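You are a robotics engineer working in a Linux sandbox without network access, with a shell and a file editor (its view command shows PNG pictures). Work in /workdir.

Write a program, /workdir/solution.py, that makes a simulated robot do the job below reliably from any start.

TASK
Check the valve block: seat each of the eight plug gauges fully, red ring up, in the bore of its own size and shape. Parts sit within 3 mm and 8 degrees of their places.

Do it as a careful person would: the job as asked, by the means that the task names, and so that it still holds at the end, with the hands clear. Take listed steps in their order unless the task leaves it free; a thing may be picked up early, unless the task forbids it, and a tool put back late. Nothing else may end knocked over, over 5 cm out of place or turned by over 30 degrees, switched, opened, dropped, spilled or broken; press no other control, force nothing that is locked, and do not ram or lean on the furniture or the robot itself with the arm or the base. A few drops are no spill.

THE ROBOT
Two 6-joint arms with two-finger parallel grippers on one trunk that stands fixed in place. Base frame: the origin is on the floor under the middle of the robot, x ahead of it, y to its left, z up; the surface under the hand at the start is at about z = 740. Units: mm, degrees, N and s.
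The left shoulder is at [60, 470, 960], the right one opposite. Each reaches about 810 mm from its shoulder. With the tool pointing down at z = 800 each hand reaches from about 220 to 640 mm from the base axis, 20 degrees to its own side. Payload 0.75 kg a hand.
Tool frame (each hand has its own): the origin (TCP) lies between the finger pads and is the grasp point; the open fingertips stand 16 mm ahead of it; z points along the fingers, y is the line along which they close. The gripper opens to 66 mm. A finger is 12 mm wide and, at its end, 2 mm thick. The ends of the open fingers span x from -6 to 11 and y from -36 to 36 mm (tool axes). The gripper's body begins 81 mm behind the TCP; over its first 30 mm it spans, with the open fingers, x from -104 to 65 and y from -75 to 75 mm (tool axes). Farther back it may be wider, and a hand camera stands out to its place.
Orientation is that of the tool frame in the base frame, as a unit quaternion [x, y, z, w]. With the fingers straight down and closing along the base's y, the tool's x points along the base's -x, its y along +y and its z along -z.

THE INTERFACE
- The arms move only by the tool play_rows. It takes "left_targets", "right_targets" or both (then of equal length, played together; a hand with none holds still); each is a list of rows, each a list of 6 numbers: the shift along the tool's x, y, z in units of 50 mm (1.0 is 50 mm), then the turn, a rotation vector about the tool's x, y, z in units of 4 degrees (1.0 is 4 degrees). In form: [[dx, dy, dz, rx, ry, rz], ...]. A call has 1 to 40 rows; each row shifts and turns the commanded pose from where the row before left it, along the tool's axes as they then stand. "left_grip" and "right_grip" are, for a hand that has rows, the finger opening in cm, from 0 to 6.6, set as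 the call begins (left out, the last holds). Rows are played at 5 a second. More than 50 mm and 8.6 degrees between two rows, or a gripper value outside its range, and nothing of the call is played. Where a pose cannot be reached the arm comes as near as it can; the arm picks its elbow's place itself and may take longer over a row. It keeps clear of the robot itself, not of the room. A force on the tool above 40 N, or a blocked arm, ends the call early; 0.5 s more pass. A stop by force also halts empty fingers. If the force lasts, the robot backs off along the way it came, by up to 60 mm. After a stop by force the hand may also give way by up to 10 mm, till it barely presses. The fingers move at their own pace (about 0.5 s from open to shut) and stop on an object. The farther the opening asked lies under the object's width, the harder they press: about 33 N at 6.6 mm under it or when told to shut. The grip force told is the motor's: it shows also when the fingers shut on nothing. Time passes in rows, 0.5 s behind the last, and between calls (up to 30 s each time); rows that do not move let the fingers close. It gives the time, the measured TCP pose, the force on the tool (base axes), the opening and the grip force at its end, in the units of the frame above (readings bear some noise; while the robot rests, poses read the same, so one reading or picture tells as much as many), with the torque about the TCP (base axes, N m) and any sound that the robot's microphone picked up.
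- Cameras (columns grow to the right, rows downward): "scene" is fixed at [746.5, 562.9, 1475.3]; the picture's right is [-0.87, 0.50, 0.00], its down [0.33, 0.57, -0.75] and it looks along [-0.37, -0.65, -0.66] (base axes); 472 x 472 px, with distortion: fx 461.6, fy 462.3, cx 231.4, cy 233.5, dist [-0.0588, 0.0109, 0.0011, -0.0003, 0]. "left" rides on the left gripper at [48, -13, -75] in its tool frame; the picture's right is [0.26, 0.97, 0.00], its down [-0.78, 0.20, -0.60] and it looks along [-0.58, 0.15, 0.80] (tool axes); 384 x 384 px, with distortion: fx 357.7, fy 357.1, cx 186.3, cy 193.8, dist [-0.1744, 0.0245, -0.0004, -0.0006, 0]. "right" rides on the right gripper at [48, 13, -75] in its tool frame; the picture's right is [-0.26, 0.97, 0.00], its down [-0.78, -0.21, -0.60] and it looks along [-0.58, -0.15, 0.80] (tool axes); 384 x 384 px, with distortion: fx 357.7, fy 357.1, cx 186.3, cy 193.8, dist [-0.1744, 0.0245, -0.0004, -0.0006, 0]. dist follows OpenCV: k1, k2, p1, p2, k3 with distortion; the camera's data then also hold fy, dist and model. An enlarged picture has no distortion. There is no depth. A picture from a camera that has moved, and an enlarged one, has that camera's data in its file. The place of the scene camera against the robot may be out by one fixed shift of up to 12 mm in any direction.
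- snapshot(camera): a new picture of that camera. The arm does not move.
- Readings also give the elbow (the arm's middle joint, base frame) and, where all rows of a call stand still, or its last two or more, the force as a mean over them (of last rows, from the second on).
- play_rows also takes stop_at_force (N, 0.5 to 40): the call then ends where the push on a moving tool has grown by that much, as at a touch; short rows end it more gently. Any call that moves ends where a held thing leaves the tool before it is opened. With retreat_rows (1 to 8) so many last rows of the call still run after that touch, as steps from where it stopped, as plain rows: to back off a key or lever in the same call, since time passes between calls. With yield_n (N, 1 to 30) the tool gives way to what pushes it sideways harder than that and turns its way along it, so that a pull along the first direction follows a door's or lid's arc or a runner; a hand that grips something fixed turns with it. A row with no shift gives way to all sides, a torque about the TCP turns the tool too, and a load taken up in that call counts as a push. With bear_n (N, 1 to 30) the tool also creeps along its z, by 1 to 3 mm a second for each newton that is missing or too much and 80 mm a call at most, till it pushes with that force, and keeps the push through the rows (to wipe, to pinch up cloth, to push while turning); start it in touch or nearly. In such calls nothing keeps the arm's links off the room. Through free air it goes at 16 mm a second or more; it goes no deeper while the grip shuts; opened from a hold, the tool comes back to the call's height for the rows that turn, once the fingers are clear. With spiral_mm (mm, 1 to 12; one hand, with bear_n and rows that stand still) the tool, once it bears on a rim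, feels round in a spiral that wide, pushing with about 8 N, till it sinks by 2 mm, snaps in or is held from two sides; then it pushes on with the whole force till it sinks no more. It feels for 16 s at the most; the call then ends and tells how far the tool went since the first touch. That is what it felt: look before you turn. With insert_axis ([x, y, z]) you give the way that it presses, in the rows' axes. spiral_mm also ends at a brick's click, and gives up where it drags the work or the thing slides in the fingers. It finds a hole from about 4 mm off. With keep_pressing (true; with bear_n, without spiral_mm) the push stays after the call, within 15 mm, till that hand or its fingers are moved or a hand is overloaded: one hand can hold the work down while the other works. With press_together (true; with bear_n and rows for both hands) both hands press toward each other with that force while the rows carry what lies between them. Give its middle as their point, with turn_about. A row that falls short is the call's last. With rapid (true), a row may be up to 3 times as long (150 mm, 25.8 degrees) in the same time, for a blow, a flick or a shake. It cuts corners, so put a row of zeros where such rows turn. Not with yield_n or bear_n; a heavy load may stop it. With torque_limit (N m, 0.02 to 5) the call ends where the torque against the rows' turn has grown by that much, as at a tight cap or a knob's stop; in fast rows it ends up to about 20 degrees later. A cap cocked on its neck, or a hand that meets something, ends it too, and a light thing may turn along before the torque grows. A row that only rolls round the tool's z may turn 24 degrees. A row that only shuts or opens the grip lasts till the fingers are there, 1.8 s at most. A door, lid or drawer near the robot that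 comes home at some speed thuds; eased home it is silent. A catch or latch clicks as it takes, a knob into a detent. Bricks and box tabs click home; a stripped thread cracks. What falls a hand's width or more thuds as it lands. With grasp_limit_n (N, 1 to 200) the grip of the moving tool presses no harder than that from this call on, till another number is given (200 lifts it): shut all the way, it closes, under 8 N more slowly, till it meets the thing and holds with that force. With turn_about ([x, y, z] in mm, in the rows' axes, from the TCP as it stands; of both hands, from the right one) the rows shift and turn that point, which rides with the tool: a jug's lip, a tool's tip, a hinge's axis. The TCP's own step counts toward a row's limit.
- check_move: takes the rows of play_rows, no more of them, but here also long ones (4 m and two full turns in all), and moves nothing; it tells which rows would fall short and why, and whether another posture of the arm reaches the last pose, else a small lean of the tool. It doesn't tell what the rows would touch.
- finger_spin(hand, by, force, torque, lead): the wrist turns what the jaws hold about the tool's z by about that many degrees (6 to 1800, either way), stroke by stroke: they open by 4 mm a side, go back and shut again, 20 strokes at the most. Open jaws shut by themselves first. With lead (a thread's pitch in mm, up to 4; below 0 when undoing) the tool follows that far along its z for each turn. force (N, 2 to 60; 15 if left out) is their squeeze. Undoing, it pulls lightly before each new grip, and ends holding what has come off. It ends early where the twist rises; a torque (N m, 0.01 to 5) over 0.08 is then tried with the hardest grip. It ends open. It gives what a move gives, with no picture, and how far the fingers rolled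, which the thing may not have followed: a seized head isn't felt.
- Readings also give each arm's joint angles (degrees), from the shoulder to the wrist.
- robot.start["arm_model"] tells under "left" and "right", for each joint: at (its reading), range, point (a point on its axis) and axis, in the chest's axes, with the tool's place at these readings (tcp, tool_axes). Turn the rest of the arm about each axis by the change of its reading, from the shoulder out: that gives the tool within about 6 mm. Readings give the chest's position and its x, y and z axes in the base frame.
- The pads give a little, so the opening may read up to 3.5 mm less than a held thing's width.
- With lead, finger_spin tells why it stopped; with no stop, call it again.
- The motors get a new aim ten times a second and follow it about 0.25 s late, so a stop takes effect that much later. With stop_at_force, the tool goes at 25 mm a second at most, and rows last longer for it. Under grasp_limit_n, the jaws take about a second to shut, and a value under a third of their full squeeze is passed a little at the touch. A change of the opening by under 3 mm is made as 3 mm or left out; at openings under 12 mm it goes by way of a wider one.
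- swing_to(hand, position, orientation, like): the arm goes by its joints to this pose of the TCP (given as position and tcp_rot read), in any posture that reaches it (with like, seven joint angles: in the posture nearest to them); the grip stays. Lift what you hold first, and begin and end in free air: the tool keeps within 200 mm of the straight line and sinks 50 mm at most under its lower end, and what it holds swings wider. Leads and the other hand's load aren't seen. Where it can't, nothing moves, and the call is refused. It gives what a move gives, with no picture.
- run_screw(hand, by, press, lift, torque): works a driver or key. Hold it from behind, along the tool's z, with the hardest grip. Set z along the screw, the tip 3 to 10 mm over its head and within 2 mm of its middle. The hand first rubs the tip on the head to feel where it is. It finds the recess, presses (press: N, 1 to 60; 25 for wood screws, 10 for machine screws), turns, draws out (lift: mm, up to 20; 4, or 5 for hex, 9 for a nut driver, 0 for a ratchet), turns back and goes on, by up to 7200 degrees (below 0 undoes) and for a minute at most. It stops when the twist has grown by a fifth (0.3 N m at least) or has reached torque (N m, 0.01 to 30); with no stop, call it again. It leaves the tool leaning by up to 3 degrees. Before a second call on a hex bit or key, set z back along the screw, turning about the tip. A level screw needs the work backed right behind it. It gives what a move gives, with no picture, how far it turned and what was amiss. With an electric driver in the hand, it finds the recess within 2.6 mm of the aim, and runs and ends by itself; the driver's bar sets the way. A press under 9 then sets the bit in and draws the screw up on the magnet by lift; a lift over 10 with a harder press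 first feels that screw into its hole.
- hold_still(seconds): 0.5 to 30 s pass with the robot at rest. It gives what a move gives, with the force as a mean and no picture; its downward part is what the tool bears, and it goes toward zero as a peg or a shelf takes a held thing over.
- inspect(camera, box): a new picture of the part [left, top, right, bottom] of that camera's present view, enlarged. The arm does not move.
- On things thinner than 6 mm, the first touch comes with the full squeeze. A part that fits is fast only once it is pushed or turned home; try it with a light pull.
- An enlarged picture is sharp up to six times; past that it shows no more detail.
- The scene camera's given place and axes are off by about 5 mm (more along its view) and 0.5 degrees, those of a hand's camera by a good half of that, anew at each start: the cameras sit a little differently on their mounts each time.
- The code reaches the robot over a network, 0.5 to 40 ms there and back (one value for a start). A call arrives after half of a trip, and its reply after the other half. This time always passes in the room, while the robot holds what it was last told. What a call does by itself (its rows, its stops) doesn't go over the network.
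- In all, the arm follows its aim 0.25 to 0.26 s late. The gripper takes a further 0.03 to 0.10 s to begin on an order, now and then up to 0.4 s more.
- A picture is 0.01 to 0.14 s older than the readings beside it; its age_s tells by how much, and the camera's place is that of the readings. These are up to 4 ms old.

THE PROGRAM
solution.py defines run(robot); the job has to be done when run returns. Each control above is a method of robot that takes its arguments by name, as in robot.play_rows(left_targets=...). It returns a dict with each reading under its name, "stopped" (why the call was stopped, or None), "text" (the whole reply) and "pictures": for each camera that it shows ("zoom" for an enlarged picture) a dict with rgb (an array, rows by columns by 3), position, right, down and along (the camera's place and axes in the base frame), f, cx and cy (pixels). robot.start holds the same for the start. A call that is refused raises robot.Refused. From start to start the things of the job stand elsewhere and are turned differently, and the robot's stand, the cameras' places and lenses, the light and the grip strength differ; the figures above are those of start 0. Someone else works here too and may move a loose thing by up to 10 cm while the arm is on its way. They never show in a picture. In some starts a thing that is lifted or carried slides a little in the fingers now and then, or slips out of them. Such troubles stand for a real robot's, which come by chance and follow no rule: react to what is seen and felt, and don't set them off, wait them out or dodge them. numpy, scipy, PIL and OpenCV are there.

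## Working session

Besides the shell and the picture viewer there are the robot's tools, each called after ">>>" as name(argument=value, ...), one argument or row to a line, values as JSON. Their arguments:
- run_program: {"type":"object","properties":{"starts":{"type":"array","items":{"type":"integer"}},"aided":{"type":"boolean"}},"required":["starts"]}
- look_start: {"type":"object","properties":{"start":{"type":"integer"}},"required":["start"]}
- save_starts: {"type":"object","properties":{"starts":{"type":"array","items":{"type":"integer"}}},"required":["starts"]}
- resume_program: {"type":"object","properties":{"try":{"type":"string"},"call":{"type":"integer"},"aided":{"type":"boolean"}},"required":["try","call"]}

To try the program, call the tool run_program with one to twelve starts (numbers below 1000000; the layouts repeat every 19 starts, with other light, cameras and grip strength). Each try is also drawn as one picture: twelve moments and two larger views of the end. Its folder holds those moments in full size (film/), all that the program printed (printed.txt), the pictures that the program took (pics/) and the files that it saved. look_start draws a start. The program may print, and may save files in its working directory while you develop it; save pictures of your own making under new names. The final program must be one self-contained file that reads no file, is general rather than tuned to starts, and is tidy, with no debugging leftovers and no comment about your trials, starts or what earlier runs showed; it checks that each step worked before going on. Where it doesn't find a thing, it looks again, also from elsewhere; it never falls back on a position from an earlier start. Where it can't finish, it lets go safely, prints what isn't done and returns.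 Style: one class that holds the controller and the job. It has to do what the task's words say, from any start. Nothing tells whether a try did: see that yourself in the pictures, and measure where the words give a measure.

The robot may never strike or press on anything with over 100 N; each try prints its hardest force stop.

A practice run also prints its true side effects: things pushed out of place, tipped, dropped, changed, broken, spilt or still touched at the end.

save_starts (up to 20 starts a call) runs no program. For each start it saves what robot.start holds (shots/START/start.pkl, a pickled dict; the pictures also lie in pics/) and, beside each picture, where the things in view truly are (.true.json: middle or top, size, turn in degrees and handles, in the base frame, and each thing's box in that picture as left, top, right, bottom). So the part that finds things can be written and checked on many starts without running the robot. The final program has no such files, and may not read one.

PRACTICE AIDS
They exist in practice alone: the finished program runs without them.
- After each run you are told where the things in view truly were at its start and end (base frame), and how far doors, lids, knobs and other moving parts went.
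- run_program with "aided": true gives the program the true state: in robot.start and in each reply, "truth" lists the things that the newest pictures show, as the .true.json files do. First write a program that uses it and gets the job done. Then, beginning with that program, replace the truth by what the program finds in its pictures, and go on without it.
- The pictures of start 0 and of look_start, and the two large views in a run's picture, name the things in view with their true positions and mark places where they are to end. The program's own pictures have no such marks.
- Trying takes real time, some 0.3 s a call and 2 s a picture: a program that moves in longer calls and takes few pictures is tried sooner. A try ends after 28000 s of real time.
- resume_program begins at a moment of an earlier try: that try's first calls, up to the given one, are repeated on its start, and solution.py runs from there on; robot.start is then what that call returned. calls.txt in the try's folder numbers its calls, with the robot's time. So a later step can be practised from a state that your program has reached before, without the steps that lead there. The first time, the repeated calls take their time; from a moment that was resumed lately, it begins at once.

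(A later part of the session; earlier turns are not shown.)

```bash
cd /workdir; cat src/c_vision.py
```

```text
# ---------------------------------------------------------------- pictures

def prepare(picture):
    """An undistorted picture as brightness and tint (red above zero, green below), with its lens."""
    rgb = picture["rgb"].astype(np.float32)
    tint = rgb[..., 0] - 2 * rgb[..., 1] + rgb[..., 2]
    return Record(rgb=rgb, f=picture["f"], centre=np.array([picture["cx"], picture["cy"]]),
                  grey=cv2.GaussianBlur(rgb.mean(2), (0, 0), 0.8), tint=cv2.GaussianBlur(tint, (0, 0), 1.0))


def project(view, points):
    return points[..., :2] / np.maximum(points[..., 2:], 1) * view.f + view.centre


def sample(image, pixels):
    grid = pixels.reshape(len(pixels), -1, 2).astype(np.float32)
    values = cv2.remap(image, grid, None, cv2.INTER_LINEAR, borderMode=cv2.BORDER_CONSTANT, borderValue=(np.nan,) * 3)
    return values.reshape(pixels.shape[:-1] + image.shape[2:])


def visible_edges(points, directions, pose, bodies, margin):
    """The edge points that no body hides, their normals in the picture and the change of tint across them."""
    seen = apply(pose, points)
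    keep = (seen[:, 2] > 15) & (first_hit(bodies, seen / seen[:, 2:])[0] > seen[:, 2] - 0.3)
    points, seen, way = points[keep], seen[keep], directions[keep] @ pose[:3, :3].T
    rays = seen / seen[:, 2:]
    tangent = unit(way[:, :2] - rays[:, :2] * way[:, 2:])
    normal = np.c_[-tangent[:, 1], tangent[:, 0], np.zeros(len(rays))]
    across = np.array([-0.25, 0.25, -margin, margin])[:, None, None] * normal / seen[:, 2:]
    depth, paint = (a.reshape(4, -1) for a in first_hit(bodies, (rays + across).reshape(-1, 3)))
    keep = ~((paint == DARK) & (depth < seen[:, 2] - 1)).any(0)
    tint = np.where(paint == DARK, 0, paint)
    keep &= (tint[0] != tint[1]) | (tint[0] == 0)
    return Record(points=points[keep], seen=seen[keep], normal=normal[keep, :2], change=np.sign(tint[1] - tint[0])[keep],
                  tangent=tangent[keep])


def find_edges(view, edges, reach):
    """For each edge point, the offset in mm of the likeliest step in the picture; nan where there is none."""
    scale = view.f / edges.seen[:, 2]
    pitch = np.maximum(0.5, reach * scale / 16)
    steps = np.arange(-18, 19)
    pixels = project(view, edges.seen)[:, None] + edges.normal[:, None] * (steps * pitch[:, None])[..., None]
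    spread = edges.tangent[:, None] * (0.4 * scale)[:, None, None]
    grey, tint = (sum(sample(image, pixels + k * spread) for k in (-1, 0, 1)) / 3 for image in (view.grey, view.tint))
    inside = ~np.isnan(grey).any(1)
    coloured = (edges.change != 0)[:, None]
    profile = np.nan_to_num(np.where(coloured, tint * edges.change[:, None] / 3, grey))
    slope = profile[:, 3:] - profile[:, :-3]
    slope = np.where(coloured, slope, np.abs(slope))
    offset = (steps[1:-2] + 0.5) * (pitch / scale)[:, None]
    peak = (slope[:, 1:-1] >= slope[:, 2:]) & (slope[:, 1:-1] > slope[:, :-2]) & (slope[:, 1:-1] > 2.5)
    merit = peak * np.sqrt(np.abs(slope[:, 1:-1])) * np.exp(-(offset[:, 1:-1] / reach) ** 2)
    row, best = np.arange(len(scale)), merit.argmax(1) + 1
    a, b, c = (slope[row, best + k] for k in (-1, 0, 1))
    found = offset[row, best] + 0.5 * (a - c) / np.minimum(a - 2 * b + c, -1e-6) * pitch / scale
    return np.where(inside & (merit.max(1) > 0) & (np.abs(found) < 1.5 * reach), found, np.nan), inside


def fit(views, shape, pose, others, spread, reaches):
    """Refine the pose of a shape before the camera until its edges lie on those in the views.

    The shape is a list of solids, or edge points with their directions; others are the bodies
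    that may hide it, and spread is how far the given pose may be off (shifts, then turns).
    """
    start, prior = pose, np.diag(1 / np.square(np.array(spread, float)))
    for reach in reaches:
        if isinstance(shape, list):
            edges = visible_edges(*solid_edges(shape, pose), pose, others + [(body, pose) for body in shape], 1 + reach / 2)
        else:
            edges = visible_edges(*shape, pose, others, 1.5 + reach / 2)
        if len(edges.points) < 10:
            return Record(pose=pose, information=np.zeros((6, 6)), count=0, share=0.0, coloured=0.0)
        found, inside = np.full(len(edges.points), np.nan), np.zeros(len(edges.points), bool)
        for view in sorted(views, key=lambda view: view.f):
            offsets, within = find_edges(view, edges, reach)
            found[within], inside = offsets[within], inside | within
        gradient = np.c_[edges.normal, -(edges.normal * edges.seen[:, :2]).sum(1) / edges.seen[:, 2]] @ pose[:3, :3]
        jacobian = np.c_[gradient, np.radians(np.cross(edges.points, gradient))]
        usable, offsets = ~np.isnan(found), np.nan_to_num(found)
        trust = usable * np.where(edges.change != 0, 1.0, 0.5) / 0.3 ** 2
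        drift, step = -log(inv(pose) @ start), np.zeros(6)
        for _ in range(5):
            weight = trust / (1 + ((offsets - jacobian @ step) / (0.35 * reach)) ** 2)
            information = jacobian.T @ (jacobian * weight[:, None])
            step = np.linalg.solve(information + prior, jacobian.T @ (weight * offsets) - prior @ drift)
        pose = pose @ exp(step)
    match = usable * np.exp(-((offsets - jacobian @ step) / 0.3) ** 2)
    tinted = inside & (edges.change != 0)
    return Record(pose=pose, information=information, count=inside.sum(), share=match.sum() / max(1, inside.sum()),
                  coloured=match[tinted].sum() / max(1, tinted.sum()))


def likely_ends(view, pose, others):
    """For each kind, the turn about the axis at which its short end best explains what shows of the red top."""
    red = GAUGE[None][1]
    grid = np.mgrid[-11:11.1:0.6, -11:11.1:0.6].reshape(2, -1).T
    radius = np.linalg.norm(grid, axis=1)
    points = np.c_[grid, np.interp(radius, [3.8, RADIUS], [74, 71])][radius < RADIUS - 0.5]
    seen = apply(pose, points)
    rgb = sample(view.rgb, project(view, seen))
    keep = (first_hit(others + [(red, pose)], seen / seen[:, 2:])[0] > seen[:, 2] - 0.5) & ~np.isnan(rgb[:, 0])
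    points, rgb = points[keep], rgb[keep]
    redness = np.clip((rgb[:, 0] - rgb[:, 1:].max(1)) / (rgb[:, 0] + 10) * 8 - 2, -1, 1)
    rays = inv(pose)[:3, 3] - points
    rise = np.linspace(74, LENGTH, 7)[:, None] - points[:, 2]
    passes = points[:, :2] + rays[:, :2] * (rise / rays[:, 2])[..., None]
    radius, angle = np.linalg.norm(passes, axis=2), np.round(np.degrees(np.arctan2(passes[..., 1], passes[..., 0]))).astype(int)
    ways = np.array([rz(a)[:2, 0] for a in range(360)])
    result = {}
    for kind, (period, _) in BORES.items():
        end = GAUGE[kind][2]
        walls = np.abs(end.normals[:, 2]) < 0.1
        extent = 1 / (ways @ end.normals[walls, :2].T / end.offsets[walls]).max(1)
        turns = np.arange(0, max(period, 1), 3)
        hidden = (radius < extent[(angle - turns[:, None, None]) % 360]).any(1)
        score = (1 - 2 * hidden) @ redness / max(1, len(redness))
        result[kind] = (score.max(), turns[score.argmax()])
    return result


def find_fingers(view, pose, gap):
    """The tool's pose before its own camera, from the dark outline of the fingers."""
    fingers = finger_solids(gap, 35, STEEL)
    points, directions = solid_edges(fingers, pose)
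    keep = points[:, 2] > -17
    edges = visible_edges(points[keep], directions[keep], pose, [(body, pose) for body in fingers], 1)
    across = np.c_[edges.normal, np.zeros(len(edges.seen))]
    ahead, behind = (np.isfinite(first_hit([(body, pose) for body in fingers], edges.seen + s * across)[0]) for s in (0.5, -0.5))
    outline = ahead != behind
    outward = (across * np.where(behind, 1.3, -1.3)[:, None])[outline]
    shifts = np.mgrid[-12:13:1.5, -12:13:1.5, -15:16:3].reshape(3, -1).T
    seen, light = edges.seen[outline] + shifts[:, None], np.log(view.grey + 8)
    contrast = sample(light, project(view, seen + outward)) - sample(light, project(view, seen - outward))
    start = shift(*shifts[np.clip(np.nan_to_num(contrast), -0.4, 0.4).sum(1).argmax()]) @ pose
    rim = edges.points[outline]
    way = directions[[np.abs(points - point).sum(1).argmin() for point in rim]]
    return fit([view], (rim, way), start, [], [5, 5, 5, 0.2, 0.2, 0.2], (2.5, 1.5, 1, 0.7))


def colours(view):
    """Per pixel: 1 where it is the red of a gauge, -1 where it is its green, else 0."""
    r, g, b = cv2.split(cv2.GaussianBlur(view.rgb, (0, 0), 1.0))
    return ((r > 1.55 * g + 4) & (r > 1.55 * b + 4)).astype(np.float32) - ((g > 1.2 * r + 3) & (g > 1.1 * b + 3))


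def painted(view, bodies, step):
    """The colours that the bodies would show on a grid of pixels, and where a finger is in front."""
    columns, rows = np.meshgrid(*[np.arange(0, len(view.grey), step)] * 2)
    rays = np.c_[(np.c_[columns.ravel(), rows.ravel()] - view.centre) / view.f, np.ones(rows.size)]
    paint = first_hit(bodies, rays)[1].reshape(rows.shape)
    return np.where(paint == DARK, 0, paint).astype(np.float32), paint == DARK


def match_colours(view, pose, others, reach):
    """Shift a gauge across the view, by up to reach, to where its colours agree best with the picture."""
    depth = apply(pose, [0, 0, 55])[2]
    step = max(1, int(view.f / depth))
    model = painted(view, [(body, pose) for body in GAUGE[None]], step)[0]
    seen, known = colours(view)[::step, ::step], painted(view, others, step)
    free = ~known[1] & (known[0] == 0)
    if not model.any():
        return pose
    span = int(reach * view.f / depth / step) + 1
    score = sum(cv2.matchTemplate(np.pad(np.where(free, (seen == paint) - 0.3, 0).astype(np.float32), span),
                                  (model == paint).astype(np.float32), cv2.TM_CCORR) for paint in (RED, GREEN))
    row, column = np.array(np.unravel_index(score.argmax(), score.shape)) - span
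    return shift(column * step * depth / view.f, row * step * depth / view.f, 0) @ pose


def on_level(view, camera, pixels, height):
    """Where the rays through these pixels meet a level plane."""
    rays = np.c_[(pixels - view.centre) / view.f, np.ones(len(pixels))] @ camera[:3, :3].T
    return camera[:3, 3] + rays * ((height - camera[2, 3]) / np.minimum(rays[:, 2], -1e-3))[:, None]


def stray_colours(view, camera, known, margin):
    """The gauge colours in the working area that the known bodies, widened by a margin in mm, do not account for."""
    colour, size = colours(view), len(view.grey)
    rows, columns = np.nonzero(colour)
    places = on_level(view, camera, np.c_[columns, rows], BLOCK_TOP)
    outside = (np.abs(places[:, :2] - WORK_MIDDLE) > WORK_REACH).any(1)
    colour[rows[outside], columns[outside]] = 0
    width = int(margin * view.f / (camera[2, 3] - TABLE) * 0.75) * 2 + 1
    covered = cv2.resize(np.abs(painted(view, known, 2)[0]), (size, size), interpolation=cv2.INTER_NEAREST)
    return colour * (cv2.dilate(covered, np.ones((width, width))) == 0)


def green_patches(view, camera, colour):
    """The places of the coloured patches that have some green and are big enough for a part of a gauge, the biggest first."""
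    count, labels, _, middles = cv2.connectedComponentsWithStats(cv2.dilate((colour != 0).astype(np.uint8), np.ones((3, 3))))
    places = on_level(view, camera, middles[1:], BLOCK_TOP)
    pixel = (np.linalg.norm(places - camera[:3, 3], axis=1) / view.f) ** 2
    green, red = (np.bincount(labels[colour == paint], minlength=count)[1:] * pixel for paint in (GREEN, RED))
    return [places[index] for index in np.argsort(-green) if green[index] > 25 and green[index] + red[index] > 110]


def guess_gauge(view, camera, colour, tilts):
    """Among gauges on the table at these tilts, the pose that best covers the colours, and its score."""
    rows, columns = np.nonzero(colour == GREEN)
    seeds = np.c_[columns, rows][::len(rows) // 500 + 1]
    pattern = [(z, turn, RADIUS, GREEN / 25) for z in (34, 41, 48, 55, 62) for turn in (-60, -28, 0, 28, 60)]
    pattern += [(68.5, turn, RADIUS, RED / 10) for turn in (-50, -25, 0, 25, 50)]
    pattern += [(z, turn, 15, 1 / 20) for z in (35, 48, 61) for turn in (-90, 90)] + [(20, 0, 0, 1 / 20), (74, 0, RADIUS, 1 / 20)]
    height, turn, radius, weight = np.array(pattern).T[..., None]
    wanted = np.arange(len(pattern)) < 30
    best = (0.0, None)
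    for axes in (rz(azimuth) @ ry(tilt) for tilt in tilts for azimuth in range(0, 360 if tilt else 1, 12)) if len(seeds) else ():
        axis = axes[:, 2]
        middles = on_level(view, camera, seeds, TABLE + 48 * axis[2] + RADIUS * (1 - axis[2]))[:, None]
        side = unit(np.cross(axis, camera[:3, 3] - middles))
        outward = np.cos(np.radians(turn)) * np.cross(side, axis) + np.sin(np.radians(turn)) * side
        seen = np.nan_to_num(sample(colour, project(view, apply(inv(camera), middles + (height - 48) * axis + radius * outward))))
        score = (np.where(wanted, seen, np.minimum(seen, 0)) @ weight)[:, 0] + 0.08 * (axis[2] == 1)
        if score.max() > best[0]:
            best = (score.max(), frame(axes, middles[score.argmax(), 0] - 48 * axis))
    return best


def match_block(view, pose, reach, turns, heights, filled=()):
    """Slide and turn the block in its plane to where its open bores lie on dark holes and its filled ones under handles."""
    rims = [(part, part.points[:, 2] == 0) for part, kind in zip(BLOCK[1:], BORES) if kind not in filled]
    points = np.vstack([np.empty((0, 3))] + [part.points[top] for part, top in rims])
    inward = np.vstack([np.empty((0, 2))] + [unit(part.faces[0][top, :2]) for part, top in rims])
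    handles = np.vstack([np.empty((0, 2))] + [polygon(16, 7) + BORES[kind][1][:2] for kind in filled])
    half, pitch = int(reach / 1.5) + 64, 1.5
    grid = np.stack(np.meshgrid(*[np.arange(-half, half + 1) * pitch] * 2, [0.0]), -1)[:, :, 0]
    best = (-np.inf, pose)
    for height in heights:
        flat = sample(np.log(view.grey + 10), project(view, apply(pose, grid + height * UP)))
        slopes = np.nan_to_num([cv2.Sobel(cv2.GaussianBlur(flat, (0, 0), 0.9), cv2.CV_32F, *way) / 8 for way in ((1, 0), (0, 1))])
        slopes /= np.hypot(*slopes) + 0.02
        tinted = np.nan_to_num(sample(np.abs(colours(view)), project(view, apply(pose, grid + (height + 35) * UP))))
        for turn in turns:
            plane, score = rz(turn)[:2, :2].T, 0
            for image, places, weights in zip([*slopes, tinted], [points[:, :2]] * 2 + [handles], [*(-inward @ plane).T, 1.5]):
                template, spots = np.zeros((129, 129), np.float32), np.round(places @ plane / pitch).astype(int) + 64
                np.add.at(template, (spots[:, 1], spots[:, 0]), weights)
                score = score + cv2.matchTemplate(image, template, cv2.TM_CCORR)
            if score.max() > best[0]:
                row, column = np.array(np.unravel_index(score.argmax(), score.shape)) - half + 64
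                best = (score.max(), pose @ frame(rz(turn), [column * pitch, row * pitch, height]))
    return best[1]


def map_table(view, camera, middle):
    """A grid on the table round a point, and for each cell how far all round it the table shows plain."""
    grid = np.stack(np.meshgrid(*[np.arange(-360, 361, 3.0) + at for at in middle[:2]], [TABLE]), -1)[:, :, 0]
    light = np.nan_to_num(sample(np.log(cv2.GaussianBlur(view.rgb, (0, 0), 0.8) + 20), project(view, apply(inv(camera), grid))))
    smooth = (cv2.morphologyEx(light, cv2.MORPH_GRADIENT, np.ones((3, 3))).max(2) < 0.09) & (light[..., 0] > 0)
    labels = cv2.connectedComponents(smooth.astype(np.uint8), connectivity=4)[1]
    top = labels == np.bincount(labels[70:-70, 70:-70][smooth[70:-70, 70:-70]], minlength=1).argmax()
    return Record(grid=grid, space=cv2.distanceTransform(np.pad(top & smooth, 1).astype(np.uint8), cv2.DIST_L2, 5)[1:-1, 1:-1] * 3)


def space_at(table, points):
    return np.nan_to_num(sample(table.space, (points[..., :2] - table.grid[0, 0, :2]) / 3))


def bare_spots(table, near):
    """The roomiest places of the table towards a point, each with a cost for being tight."""
    merit, spots = np.minimum(table.space, 48) - np.linalg.norm(table.grid[..., :2] - near, axis=2) / 12, []
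    merit[table.space < 24] = -np.inf
    while np.isfinite(merit.max()) and len(spots) < 14:
        spot, space = table.grid.reshape(-1, 3)[merit.argmax()], table.space.flat[merit.argmax()]
        spots.append((spot, max(0, 40 - space) / 8))
        merit[np.linalg.norm(table.grid - spot, axis=2) < 55] = -np.inf
    return spots
```

```bash
cd /workdir; cat src/d_arm.py src/d_plan.py src/e_ctl.py
```

```text
# ---------------------------------------------------------------- arms

JOINTS = [0, 1, 3, 4, 5, 6]
# Within this angle of its straight posture, the wrist cannot follow a straight line.
STRAIGHT = 8.0
# The upper front edge of the beam that carries the arms, ahead of and above the shoulders.
BEAM = (118.0, -122.0)


def forward(arm, q):
    """The tool's pose at these joint angles."""
    forearm = rz(q[0]) @ ry(q[1] + q[2])
    R = forearm @ rz(q[3]) @ ry(q[4]) @ rz(q[5])
    return frame(R, arm.shoulder + arm.links @ [(rz(q[0]) @ ry(q[1] + arm.crook))[:, 2], forearm[:, 2], R[:, 2]])


def inverse(arm, poses, roll=0.0):
    """Joint angles for tool poses, with the forearm's roll nearest to roll, and the wrist's distance from the shoulder."""
    upper, lower, hand = arm.links
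    wrist = poses[..., :3, 3] - hand * poses[..., :3, 2] - arm.shoulder
    stretch = np.linalg.norm(wrist, axis=-1)
    turn, fall = np.arctan2(wrist[..., 1], wrist[..., 0]), np.arccos(wrist[..., 2] / stretch)
    lift, drop = (np.arccos(np.clip((a * a + stretch ** 2 - b * b) / (2 * a * stretch), -1, 1))
                  for a, b in ((upper, lower), (lower, upper)))
    forearm = Rotation.from_euler("ZY", np.stack([turn, fall + drop], -1).reshape(-1, 2)).as_matrix()
    M = (forearm.transpose(0, 2, 1) @ poses[..., :3, :3].reshape(-1, 3, 3)).reshape(poses.shape[:-2] + (3, 3))
    q = np.degrees(np.stack([turn, fall - lift, lift + drop, np.arctan2(M[..., 1, 2], M[..., 0, 2]),
                             np.arccos(np.clip(M[..., 2, 2], -1, 1)), np.arctan2(M[..., 2, 1], -M[..., 2, 0])], -1))
    q += [0, -arm.crook, arm.crook, 0, 0, 0]
    flipped = wrap(q * [1, 1, 1, 1, -1, 1] + [0, 0, 0, 180, 0, 180])
    return np.where(np.abs(wrap(q[..., 3:4] - roll)) > 90, flipped, q), stretch


def droop(arm, q):
    """How far the arm's weight pulls each joint past its command."""
    upper, lower = np.sin(np.radians([q[1] + arm.crook, q[1] + q[2]]))
    hand = forward(arm, q)[:3, 2] @ rz(q[0])[:, 0]
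    return np.array([0, 0.88 * upper + 0.65 * lower + 0.12 * hand, 0.55 * lower + 0.13 * hand, 0, 0.3 * hand, 0])


def stiction(arm, q):
    """How far each motor's aim has to lead before the joint gives up its friction."""
    return np.array([0.23, 0.13 + 0.52 * abs(droop(arm, q)[1]), 0.43, 0.11, 0.13, 0.26])


def new_arm(name, start):
    """An arm's geometry from the robot's own model, with what is yet to be learnt about its errors."""
    model = start["arm_model"][name]
    chest = frame(np.array(start["chest axes"]).T, start["chest position"])
    joints = np.array([model["point"][1], model["point"][3], model["point"][5], model["tcp"]])
    side = 1 if name == "right" else -1
    return Record(name=name, side=side, signs=np.array([side, 1, 1, side, 1, side]), shoulder=apply(chest, joints[0]),
                  links=np.linalg.norm(np.diff(joints, axis=0), axis=1),
                  crook=between(joints[1] - joints[0], UP) - model["at"][1], limits=np.array(model["range"])[JOINTS].T,
                  errors=np.zeros(9), doubt=np.diag([1.5, 1.5, 1.5, 2, 2, 2.5, 10, 10, 4]) ** 2.0,
                  trim=np.zeros(6), q=None, aim=None, gap=None, looked_from=None, eye=None, held=None, grip=None,
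                  located=False, parked=False, failed=[])


def true_pose(arm, q, errors):
    """The tool's pose in the map, given the errors of the six joints' readings and of the arm's stand."""
    return shift(*errors[6:]) @ forward(arm, q + errors[:6])


def joints_for(arm, pose, roll=0.0):
    """The readings at which the tool truly has this pose."""
    return inverse(arm, shift(*-arm.errors[6:]) @ pose, roll)[0] - arm.errors[:6]


def steadied(q, roll):
    """With the wrist nearly straight, the angles that keep this roll of the forearm and point the tool almost alike."""
    turn = wrap(q[3] - roll) * np.clip(2 - abs(q[4]) / STRAIGHT, 0, 1)
    return np.r_[q[:3], q[3] - turn, q[4] * np.cos(np.radians(turn)), q[5] + turn]


def lens_pose(picture):
    left, _, right = np.linalg.svd(np.array([picture["right"], picture["down"], picture["along"]]).T)
    return frame(left @ right, picture["position"])


# ---------------------------------------------------------------- grasps

TURNS = np.array([frame(rz(turn)) for turn in range(0, 360, 5)])
OPEN_GAP, RELEASE_GAP, DRAG_GAP = 44.0, 31.0, 13.0
CLEAR = TABLE + LENGTH + 22
# What it costs, beside the awkwardness of the poses, to stand a gauge on the table or to lay it down on the way.
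DETOUR, RELAY = 8.0, 30.0


def spun(hands):
    """Tool poses in a gauge's frame, each turned round its axis in steps of five degrees."""
    return TURNS @ np.array(hands)[:, None]


def grasps(leans, height, distance):
    """All tool poses in a gauge's frame that aim at its axis at this height, from this distance."""
    return spun([frame(pointing(0, lean), height * UP) @ shift(-TIP_X, 0, -distance) for lean in leans])


STANDING_GRASPS = np.vstack([grasps([0, 5, 10, 15, 20, 25, 30, 37, 45, 52], 61, 9), grasps([56, 60, 65, 72], 64, 10.5)])
LYING_GRASPS = grasps([-90, -60, -52, -45, 45, 52, 58, 65, 72, 90], 58, 9)
CRADLES = grasps([-105, -90, -75, 75, 90, 105], 46, 21)


def hand_points(gap):
    """Points on the outside of the fingers, and on the gripper's body, camera and wrist, in the tool's frame."""
    fingers = [[TIP_X + x * (5 + (0.2 if x > 0 else 0.33) * back), y * (gap / 2 + 1.9 + min(0.45 * back, 15 + 0.15 * back)), 16 - back]
               for back in (0, 8, 16, 24, 32, 45, 60, 78) for x in (-1, 0, 1) for y in (-1, 1)]
    body = [[x, y, -81] for x in np.linspace(-104, 65, 9) for y in np.linspace(-75, 75, 8)]
    body += [[x, y, -111] for x in (-104, 65) for y in np.linspace(-75, 75, 8)]
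    lens = [[x, y, z] for x, z in ((39, -64), (71, -64), (71, -96)) for y in (-29, -10, 10, 29)]
    wrist = [[*corner, z] for corner in polygon(10, 42) for z in range(-130, -240, -21)]
    return np.array(fingers), np.array(body + lens + wrist)


def excess(value, limit, scale):
    return (np.maximum(value - limit, 0) / scale) ** 2


def strain(arm, tools):
    """How awkward tool poses are for the arm, infinite beyond its reach, and the joint angles."""
    q, stretch = inverse(arm, shift(*-arm.errors[6:]) @ tools)
    q -= arm.errors[:6]
    slack = (np.minimum(q - arm.limits[0], arm.limits[1] - q) / [8, 2.5, 8, 8, 8, 8]).min(-1)
    cost = excess(stretch, 540, 25) + excess(-slack, -3, 1.2) + excess(-slack, 0, 0.1) + (q[..., 3] / 45) ** 2
    return np.where((stretch < 598) & (slack > -0.4), cost, np.inf), q


def room(points, posts):
    """The least distance from each set of points to upright posts (x, y, top, radius)."""
    least = np.full(len(points), np.inf)
    for x, y, top, radius in posts:
        beside = np.hypot(points[..., 0] - x, points[..., 1] - y) - radius
        least = np.minimum(least, np.maximum(beside, points[..., 2] - top + RADIUS - radius).min(-1))
    return least


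def effort(arm, tools, gap, posts, table, watched=None):
    """The cost of lowering the tool to these poses among the posts, with a clear sight of the watched point."""
    flat = tools.reshape(-1, 4, 4)
    (low, high), q = strain(arm, np.stack([flat, shift(0, 0, 105) @ flat]))
    cost = np.maximum(low, high) + excess(np.abs(q[0, :, 3] - q[1, :, 3]), 15, 10)
    cost += excess(-np.abs(q[0, :, 4]), -2 * STRAIGHT, 3)
    able = np.isfinite(cost)
    fingers, body, lens = (points @ flat[able, :3, :3].transpose(0, 2, 1) + flat[able, None, :3, 3]
                           for points in (*hand_points(gap), arm.eye[None, :3, 3]))
    space = np.minimum(room(fingers, posts), room(body, posts) - 4)
    floor, tips = body[..., 2].min(1) - TABLE, fingers[:, :6, 2]
    cost[able] += excess(-space, -10, 4) + excess(-floor, -40, 10) + excess(np.ptp(tips.reshape(-1, 3, 2).mean(1), axis=1), 2, 2)
    if able.any():
        cost[able] += excess((TABLE + 22 * (space_at(table, body) < 3) - body[..., 2]).max(1), -15, 5)
    beam = (np.concatenate([fingers, body], 1) - arm.errors[6:] - arm.shoulder)[..., ::2] - BEAM
    beam = np.linalg.norm(np.maximum(beam, 0), axis=2).min(1)
    cost[able] += np.where((space > 0) & (floor > 10) & (beam > 5), excess(-beam, -25, 6), np.inf)
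    if watched is not None:
        sight = watched + (lens + 25 * UP - watched) * np.linspace(0.15, 0.6, 6)[:, None]
        cost[able] += np.clip(1 - room(sight, posts) / 10, 0, 1.5) * 1.5
    return cost.reshape(tools.shape[:-2])


def best_turn(cost, period, extra=np.zeros(72)):
    """For each grasp, the least cost among the turns of the gauge that a period allows, and that turn's pose."""
    steps = np.arange(0, 72, period // 5 or 1)
    costs = np.array([np.roll(cost, -step, -1) + extra[step] for step in steps])
    return costs.min(0), TURNS[steps[costs.argmin(0)]]


def leaning(hands):
    """The angle between the fingers and the gauge's axis, below zero where the camera is on the upper side."""
    return np.degrees(np.arctan2(-hands[..., 2, 0], -hands[..., 2, 2]))


def upright(pose):
    return pose[2, 2] > np.cos(np.radians(8))


# ---------------------------------------------------------------- the job

class GaugeJob:
    """Keeps a map of the block and the gauges, and of each arm's errors against it, and seats gauge after gauge.

    A step that did not work raises RuntimeError; the table is then surveyed anew and the job goes on from there.
    """

    def __init__(self, robot):
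        self.robot, self.reading = robot, robot.start
        self.arms = [new_arm(name, robot.start) for name in ("left", "right")]
        self.scene = lens_pose(robot.start["pictures"]["scene"])
        self.block, self.table, self.gauges, self.spots, self.clutter, self.setbacks = None, None, [], [], [], 0
        self.take_reading(robot.start)
        for arm in self.arms:
            arm.aim = arm.q
            arm.eye = inv(forward(arm, arm.q)) @ lens_pose(robot.start["pictures"][arm.name])

    # ------------------------------------------------------------ moving

    def take_reading(self, reply):
        """Keep each arm's joint angles, sharpened by the finer reading of its position."""
        self.reading = reply
        for arm in self.arms:
            q = np.array(reply[arm.name + "_joint angles"])[JOINTS] * arm.signs
            place = forward(arm, q)[:3, 3]
            levers = np.array([forward(arm, q + 0.01 * step)[:3, 3] - place for step in np.eye(6)]).T / 0.01
            miss = np.array(reply[arm.name + "_position"]) - place
            arm.q = q + levers.T @ np.linalg.solve(levers @ levers.T + np.eye(3), miss)
            arm.gap = reply[arm.name + "_finger_gap"]

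    def take_move(self, arm, reply):
        """Take the readings after a move, and make sure that it ran through and that a held gauge is still there."""
        self.take_reading(reply)
        if reply["stopped"]:
            arm.aim = arm.q + droop(arm, arm.q)
            raise RuntimeError(f"the {arm.name} arm was stopped: {reply['stopped']}")
        if arm.held and arm.gap < 4:
            self.let_go(arm, OPEN_GAP)
            raise RuntimeError("the gauge has left the fingers")

    def tool(self, arm):
        return true_pose(arm, arm.q, arm.errors)

    def play(self, arm, path, gap=None, free=True):
        """Lead the arm through joint readings, each motor's aim ahead by its joint's stiction.

        Where a joint has run freely, its reading at the end shows where its aim stands.
        """
        def astray():
            miss = log(inv(forward(arm, path[-1])) @ forward(arm, arm.q))
            return free and (np.linalg.norm(miss[:3]) > 11 or np.linalg.norm(miss[3:]) > 4)

        begin, lead, aims = arm.q, arm.aim - arm.q, [arm.aim]
        for last, q in zip([begin, *path], path):
            limit = stiction(arm, q)
            lead = np.clip(np.clip(lead, -limit, limit) + 5 * (q - last), -limit, limit)
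            aims.append(q + lead)
        if gap is None and min(abs(aim[4]) for aim in aims) < STRAIGHT:
            self.swing(arm, *aims[:0:-3][::-1])
        else:
            self.send_rows(arm, aims, gap)
            if astray():
                self.swing(arm, aims[-1])
        if astray():
            raise RuntimeError(f"the {arm.name} arm doesn't get where it should")
        arm.aim = aims[-1] + (arm.q - path[-1]) * (free & (np.abs(arm.q - begin) > 0.4))

    def send_rows(self, arm, aims, gap):
        """Take the motors' aims from the first of these to the last without a halt."""
        commands, rows = [forward(arm, aim - droop(arm, aim)) for aim in aims], []
        for a, b in zip(commands, commands[1:]):
            way = log(inv(a) @ b)
            count = int(max(np.linalg.norm(way[:3]) / 45, np.linalg.norm(way[3:]) / 8)) + 1
            poses = [exp(way * part / count) for part in range(count + 1)]
            rows += [(log(inv(c) @ d) / [50, 50, 50, 4, 4, 4]).tolist() for c, d in zip(poses, poses[1:])]
        rows.append([0.0] * 6)
        grip = {} if gap is None else {arm.name + "_grip": gap / 10}
        for first in range(0, len(rows), 40):
            self.take_move(arm, self.robot.play_rows(**{arm.name + "_targets": rows[first:first + 40]}, **grip))

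    def glide(self, arm, pose, step=20, free=True):
        """Go to a pose in a straight line."""
        start, path = self.tool(arm), [arm.q]
        way = log(inv(start) @ pose)
        steps = int(max(np.linalg.norm(way[:3]) / step, np.linalg.norm(way[3:]) / 4)) + 1
        roll = joints_for(arm, pose, arm.q[3])[3] if pose[2, 3] < start[2, 3] else arm.q[3]
        for part in np.arange(1, steps + 1) / steps:
            path.append(steadied(joints_for(arm, start @ exp(way * part), path[-1][3]), roll))
        self.play(arm, path[1:], free=free)

    def swing(self, arm, *aims):
        """Set the motors' aims one after the other, more exactly than rows do, and let the arm settle."""
        for arm.aim in aims:
            q, like = np.clip(arm.aim - droop(arm, arm.aim) + arm.trim, *arm.limits + [[0.1], [-0.1]]), np.zeros(7)
            command, like[JOINTS] = forward(arm, q), q * arm.signs
            self.take_move(arm, self.robot.swing_to(hand=arm.name, position=command[:3, 3].tolist(), like=like.tolist(),
                                                    orientation=Rotation.from_matrix(command[:3, :3]).as_quat().tolist()))
        self.take_move(arm, self.robot.hold_still(seconds=0.5))

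    def stroke(self, arm, pose):
        """Lift a little and come down on a pose with every joint's friction taken up from one side, which repeats closely.

        What the joints still miss goes into the trim for the next stroke.
        """
        top, goal = (joints_for(arm, shift(0, 0, height) @ pose, arm.q[3]) for height in (11, 0))
        way = np.where(goal - top > -0.03, 1, -1)
        lead = way * stiction(arm, goal)
        self.swing(arm, top - lead - 0.4 * way, top + lead, goal + lead)
        miss = np.clip(arm.q - goal, -0.8, 0.8)
        arm.aim, arm.trim = arm.aim + 0.4 * miss, arm.trim - 0.4 * miss

    def push(self, arm, depth):
        """Go on straight down from the end of a stroke."""
        self.swing(arm, arm.aim + joints_for(arm, shift(0, 0, -depth) @ self.tool(arm), arm.q[3]) - arm.q)

    def set_gap(self, arm, gap):
        self.play(arm, [arm.q] * 5, gap, free=False)

    def lacking(self, arm, poses):
        """How much higher the tool has to be for the hand and its load to pass over everything."""
        points = np.vstack([*hand_points(arm.gap), *([apply(arm.grip, box(8, 8, 0, LENGTH))] if arm.held else [])])
        return CLEAR - (poses[..., 2, :3] @ points.T).min(-1) - poses[..., 2, 3]

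    def above(self, arm, pose):
        return shift(0, 0, max(0, self.lacking(arm, pose))) @ pose

    def rise(self, arm):
        if self.lacking(arm, self.tool(arm)) > 8:
            self.glide(arm, self.above(arm, self.tool(arm)), 12)

    def travel(self, arm, pose, gap=None):
        """Go by the joints, over everything on the table, to above a pose."""
        self.rise(arm)
        if gap and abs(gap - arm.gap) > 3:
            self.set_gap(arm, gap)
        roll, pose = joints_for(arm, pose)[3], self.above(arm, pose)
        goal, way = steadied(joints_for(arm, pose, roll), roll), np.linalg.norm(pose[:3, 3] - self.tool(arm)[:3, 3])
        path = np.linspace(arm.q, goal, int(max(way / 28, np.abs(goal - arm.q).max() / 5)) + 2)[1:]
        for q in path[:-1]:
            passing = true_pose(arm, q, arm.errors)
            q[1] -= np.degrees(max(0, self.lacking(arm, passing)) / np.linalg.norm(passing[:2, 3] - arm.shoulder[:2]))
        arm.parked = False
        self.play(arm, path)

    def park(self, arm):
        """Take the hand to its own side, clear of the other arm and of the scene camera's view."""
        if not arm.parked:
            azimuth = -22 * arm.side
            self.travel(arm, frame(pointing(azimuth, 0), arm.shoulder + rz(azimuth) @ [260, 0, 50]))
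            arm.parked = True

    # ------------------------------------------------------------ looking

    def picture(self, arm, points=None):
        """An undistorted picture from a hand, or with no arm of the scene: whole, or enlarged round points before the camera."""
        camera = arm.name if arm else "scene"
        lens = self.robot.start["pictures"][camera]
        size = len(lens["rgb"])
        corner, side = np.zeros(2), size
        if points is not None:
            flat = points[:, :2] / np.maximum(points[:, 2:], 10)
            square = np.minimum((flat ** 2).sum(1, keepdims=True), 1.0)
            flat = flat * (1 + lens["dist"][0] * square + lens["dist"][1] * square ** 2)
            pixels = np.clip(flat * lens["f"] + [lens["cx"], lens["cy"]], 0, size)
            side = int(np.clip(np.ptp(pixels, axis=0).max(), size / 6, size))
            corner = np.clip((pixels.min(0) + pixels.max(0) - side) / 2, 0, size - side)
        left, top = (int(value) for value in corner)
        return prepare(self.robot.inspect(camera=camera, box=[left, top, left + side, top + side])["pictures"]["zoom"])

    def camera(self, arm):
        return self.tool(arm) @ arm.eye if arm else self.scene

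    def bodies(self, arm, without=None):
        """The known things that can hide others from a camera, posed before it."""
        world = inv(self.camera(arm))
        poses = [(gauge, gauge.pose) for gauge in self.gauges if gauge.pose is not None]
        poses += [(holder.held, self.tool(holder) @ holder.grip) for holder in self.arms if holder.held]
        found = [(body, world @ pose) for gauge, pose in poses if gauge is not without for body in GAUGE[gauge.kind]]
        return found + ([(body, inv(arm.eye)) for body in finger_solids(arm.gap)] if arm else [])

    def learn(self, arm, thing, result):
        """Share what a fit shows between the arm's errors, which drift as it moves, and the thing's own pose."""
        moved = np.linalg.norm(arm.q - arm.looked_from) if arm.looked_from is not None else 0
        doubt = np.diag(np.r_[[0.02 + 0.004 * moved] * 6, [0.15 + 0.01 * moved] * 3, thing.doubt]) ** 2
        doubt[:9, :9] += arm.doubt
        back = inv(thing.pose) @ self.tool(arm)
        levers = [log(back @ inv(true_pose(arm, arm.q, arm.errors + 0.01 * step)) @ thing.pose) / 0.01 for step in np.eye(9)]
        change = np.c_[np.transpose(levers), np.eye(6)]
        noise = 2 * np.linalg.inv(result.information + 1e-4 * np.eye(6)) + np.diag([0.05, 0.05, 0.1, 0.2, 0.2, 0.1]) ** 2
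        gain = doubt @ change.T @ np.linalg.inv(change @ doubt @ change.T + noise)
        errors, pose, step = arm.errors, thing.pose, np.zeros(15)
        for _ in range(3):
            step = gain @ (log(inv(thing.pose) @ self.camera(arm) @ result.pose) + change @ step)
            arm.errors, thing.pose = errors + step[:9], pose @ exp(step[9:])
        arm.doubt, arm.looked_from = (doubt - gain @ change @ doubt)[:9, :9], arm.q

    def viewpoint(self, arm, points, weights, near, without=None):
        """A pose clear above everything, close to the given one, from which the hand's camera sees most of the points."""
        azimuth, radial = heading(near[:3, 1]) - 90, heading(near[:3, 3] - arm.shoulder)
        levelled = [frame(axes, near[:3, 3]) for axes in (near[:3, :3], pointing(azimuth, 25), pointing(azimuth, 5),
                                                          pointing(radial, 25), pointing(radial, 5))]
        poses = np.array([shift(*(rz(heading(pose[:3, 1]) - 90) @ [-back, side, self.lacking(arm, pose) + up])) @ pose
                          for pose in levelled for back in range(-50, 226, 25) for side in range(-60, 61, 30) for up in (0, 50)])
        cost = strain(arm, poses)[0] / 20 + np.linalg.norm(poses[:, :3, 3] - near[:3, 3], axis=1) / 1000
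        cost += np.arccos(np.clip(((poses[:, :3, :3] * near[:3, :3]).sum((1, 2)) - 1) / 2, -1, 1)) / 2
        cameras = poses @ arm.eye
        rays = points - cameras[:, None, :3, 3]
        seen = rays @ cameras[:, :3, :3]
        shown = (np.abs(seen[..., :2]) < 0.5 * seen[..., 2:]).all(2)
        riding = [(body, inv(arm.eye)) for body in finger_solids(arm.gap if arm.held else OPEN_GAP)]
        riding += [(body, inv(arm.eye) @ arm.grip) for body in GAUGE[arm.held.kind]] if arm.held else []
        shown[shown] = np.isinf(first_hit(riding, seen[shown] / seen[shown][:, 2:])[0])
        sight = points[:, None] + rays[:, :, None] / rays[:, :, None, 2:] * np.linspace(8, 64, 8)[:, None]
        shown[shown] = room(sight[shown], self.posts(without)[3:]) > 0
        return poses[(shown @ weights / weights.sum() - cost).argmax()]
```

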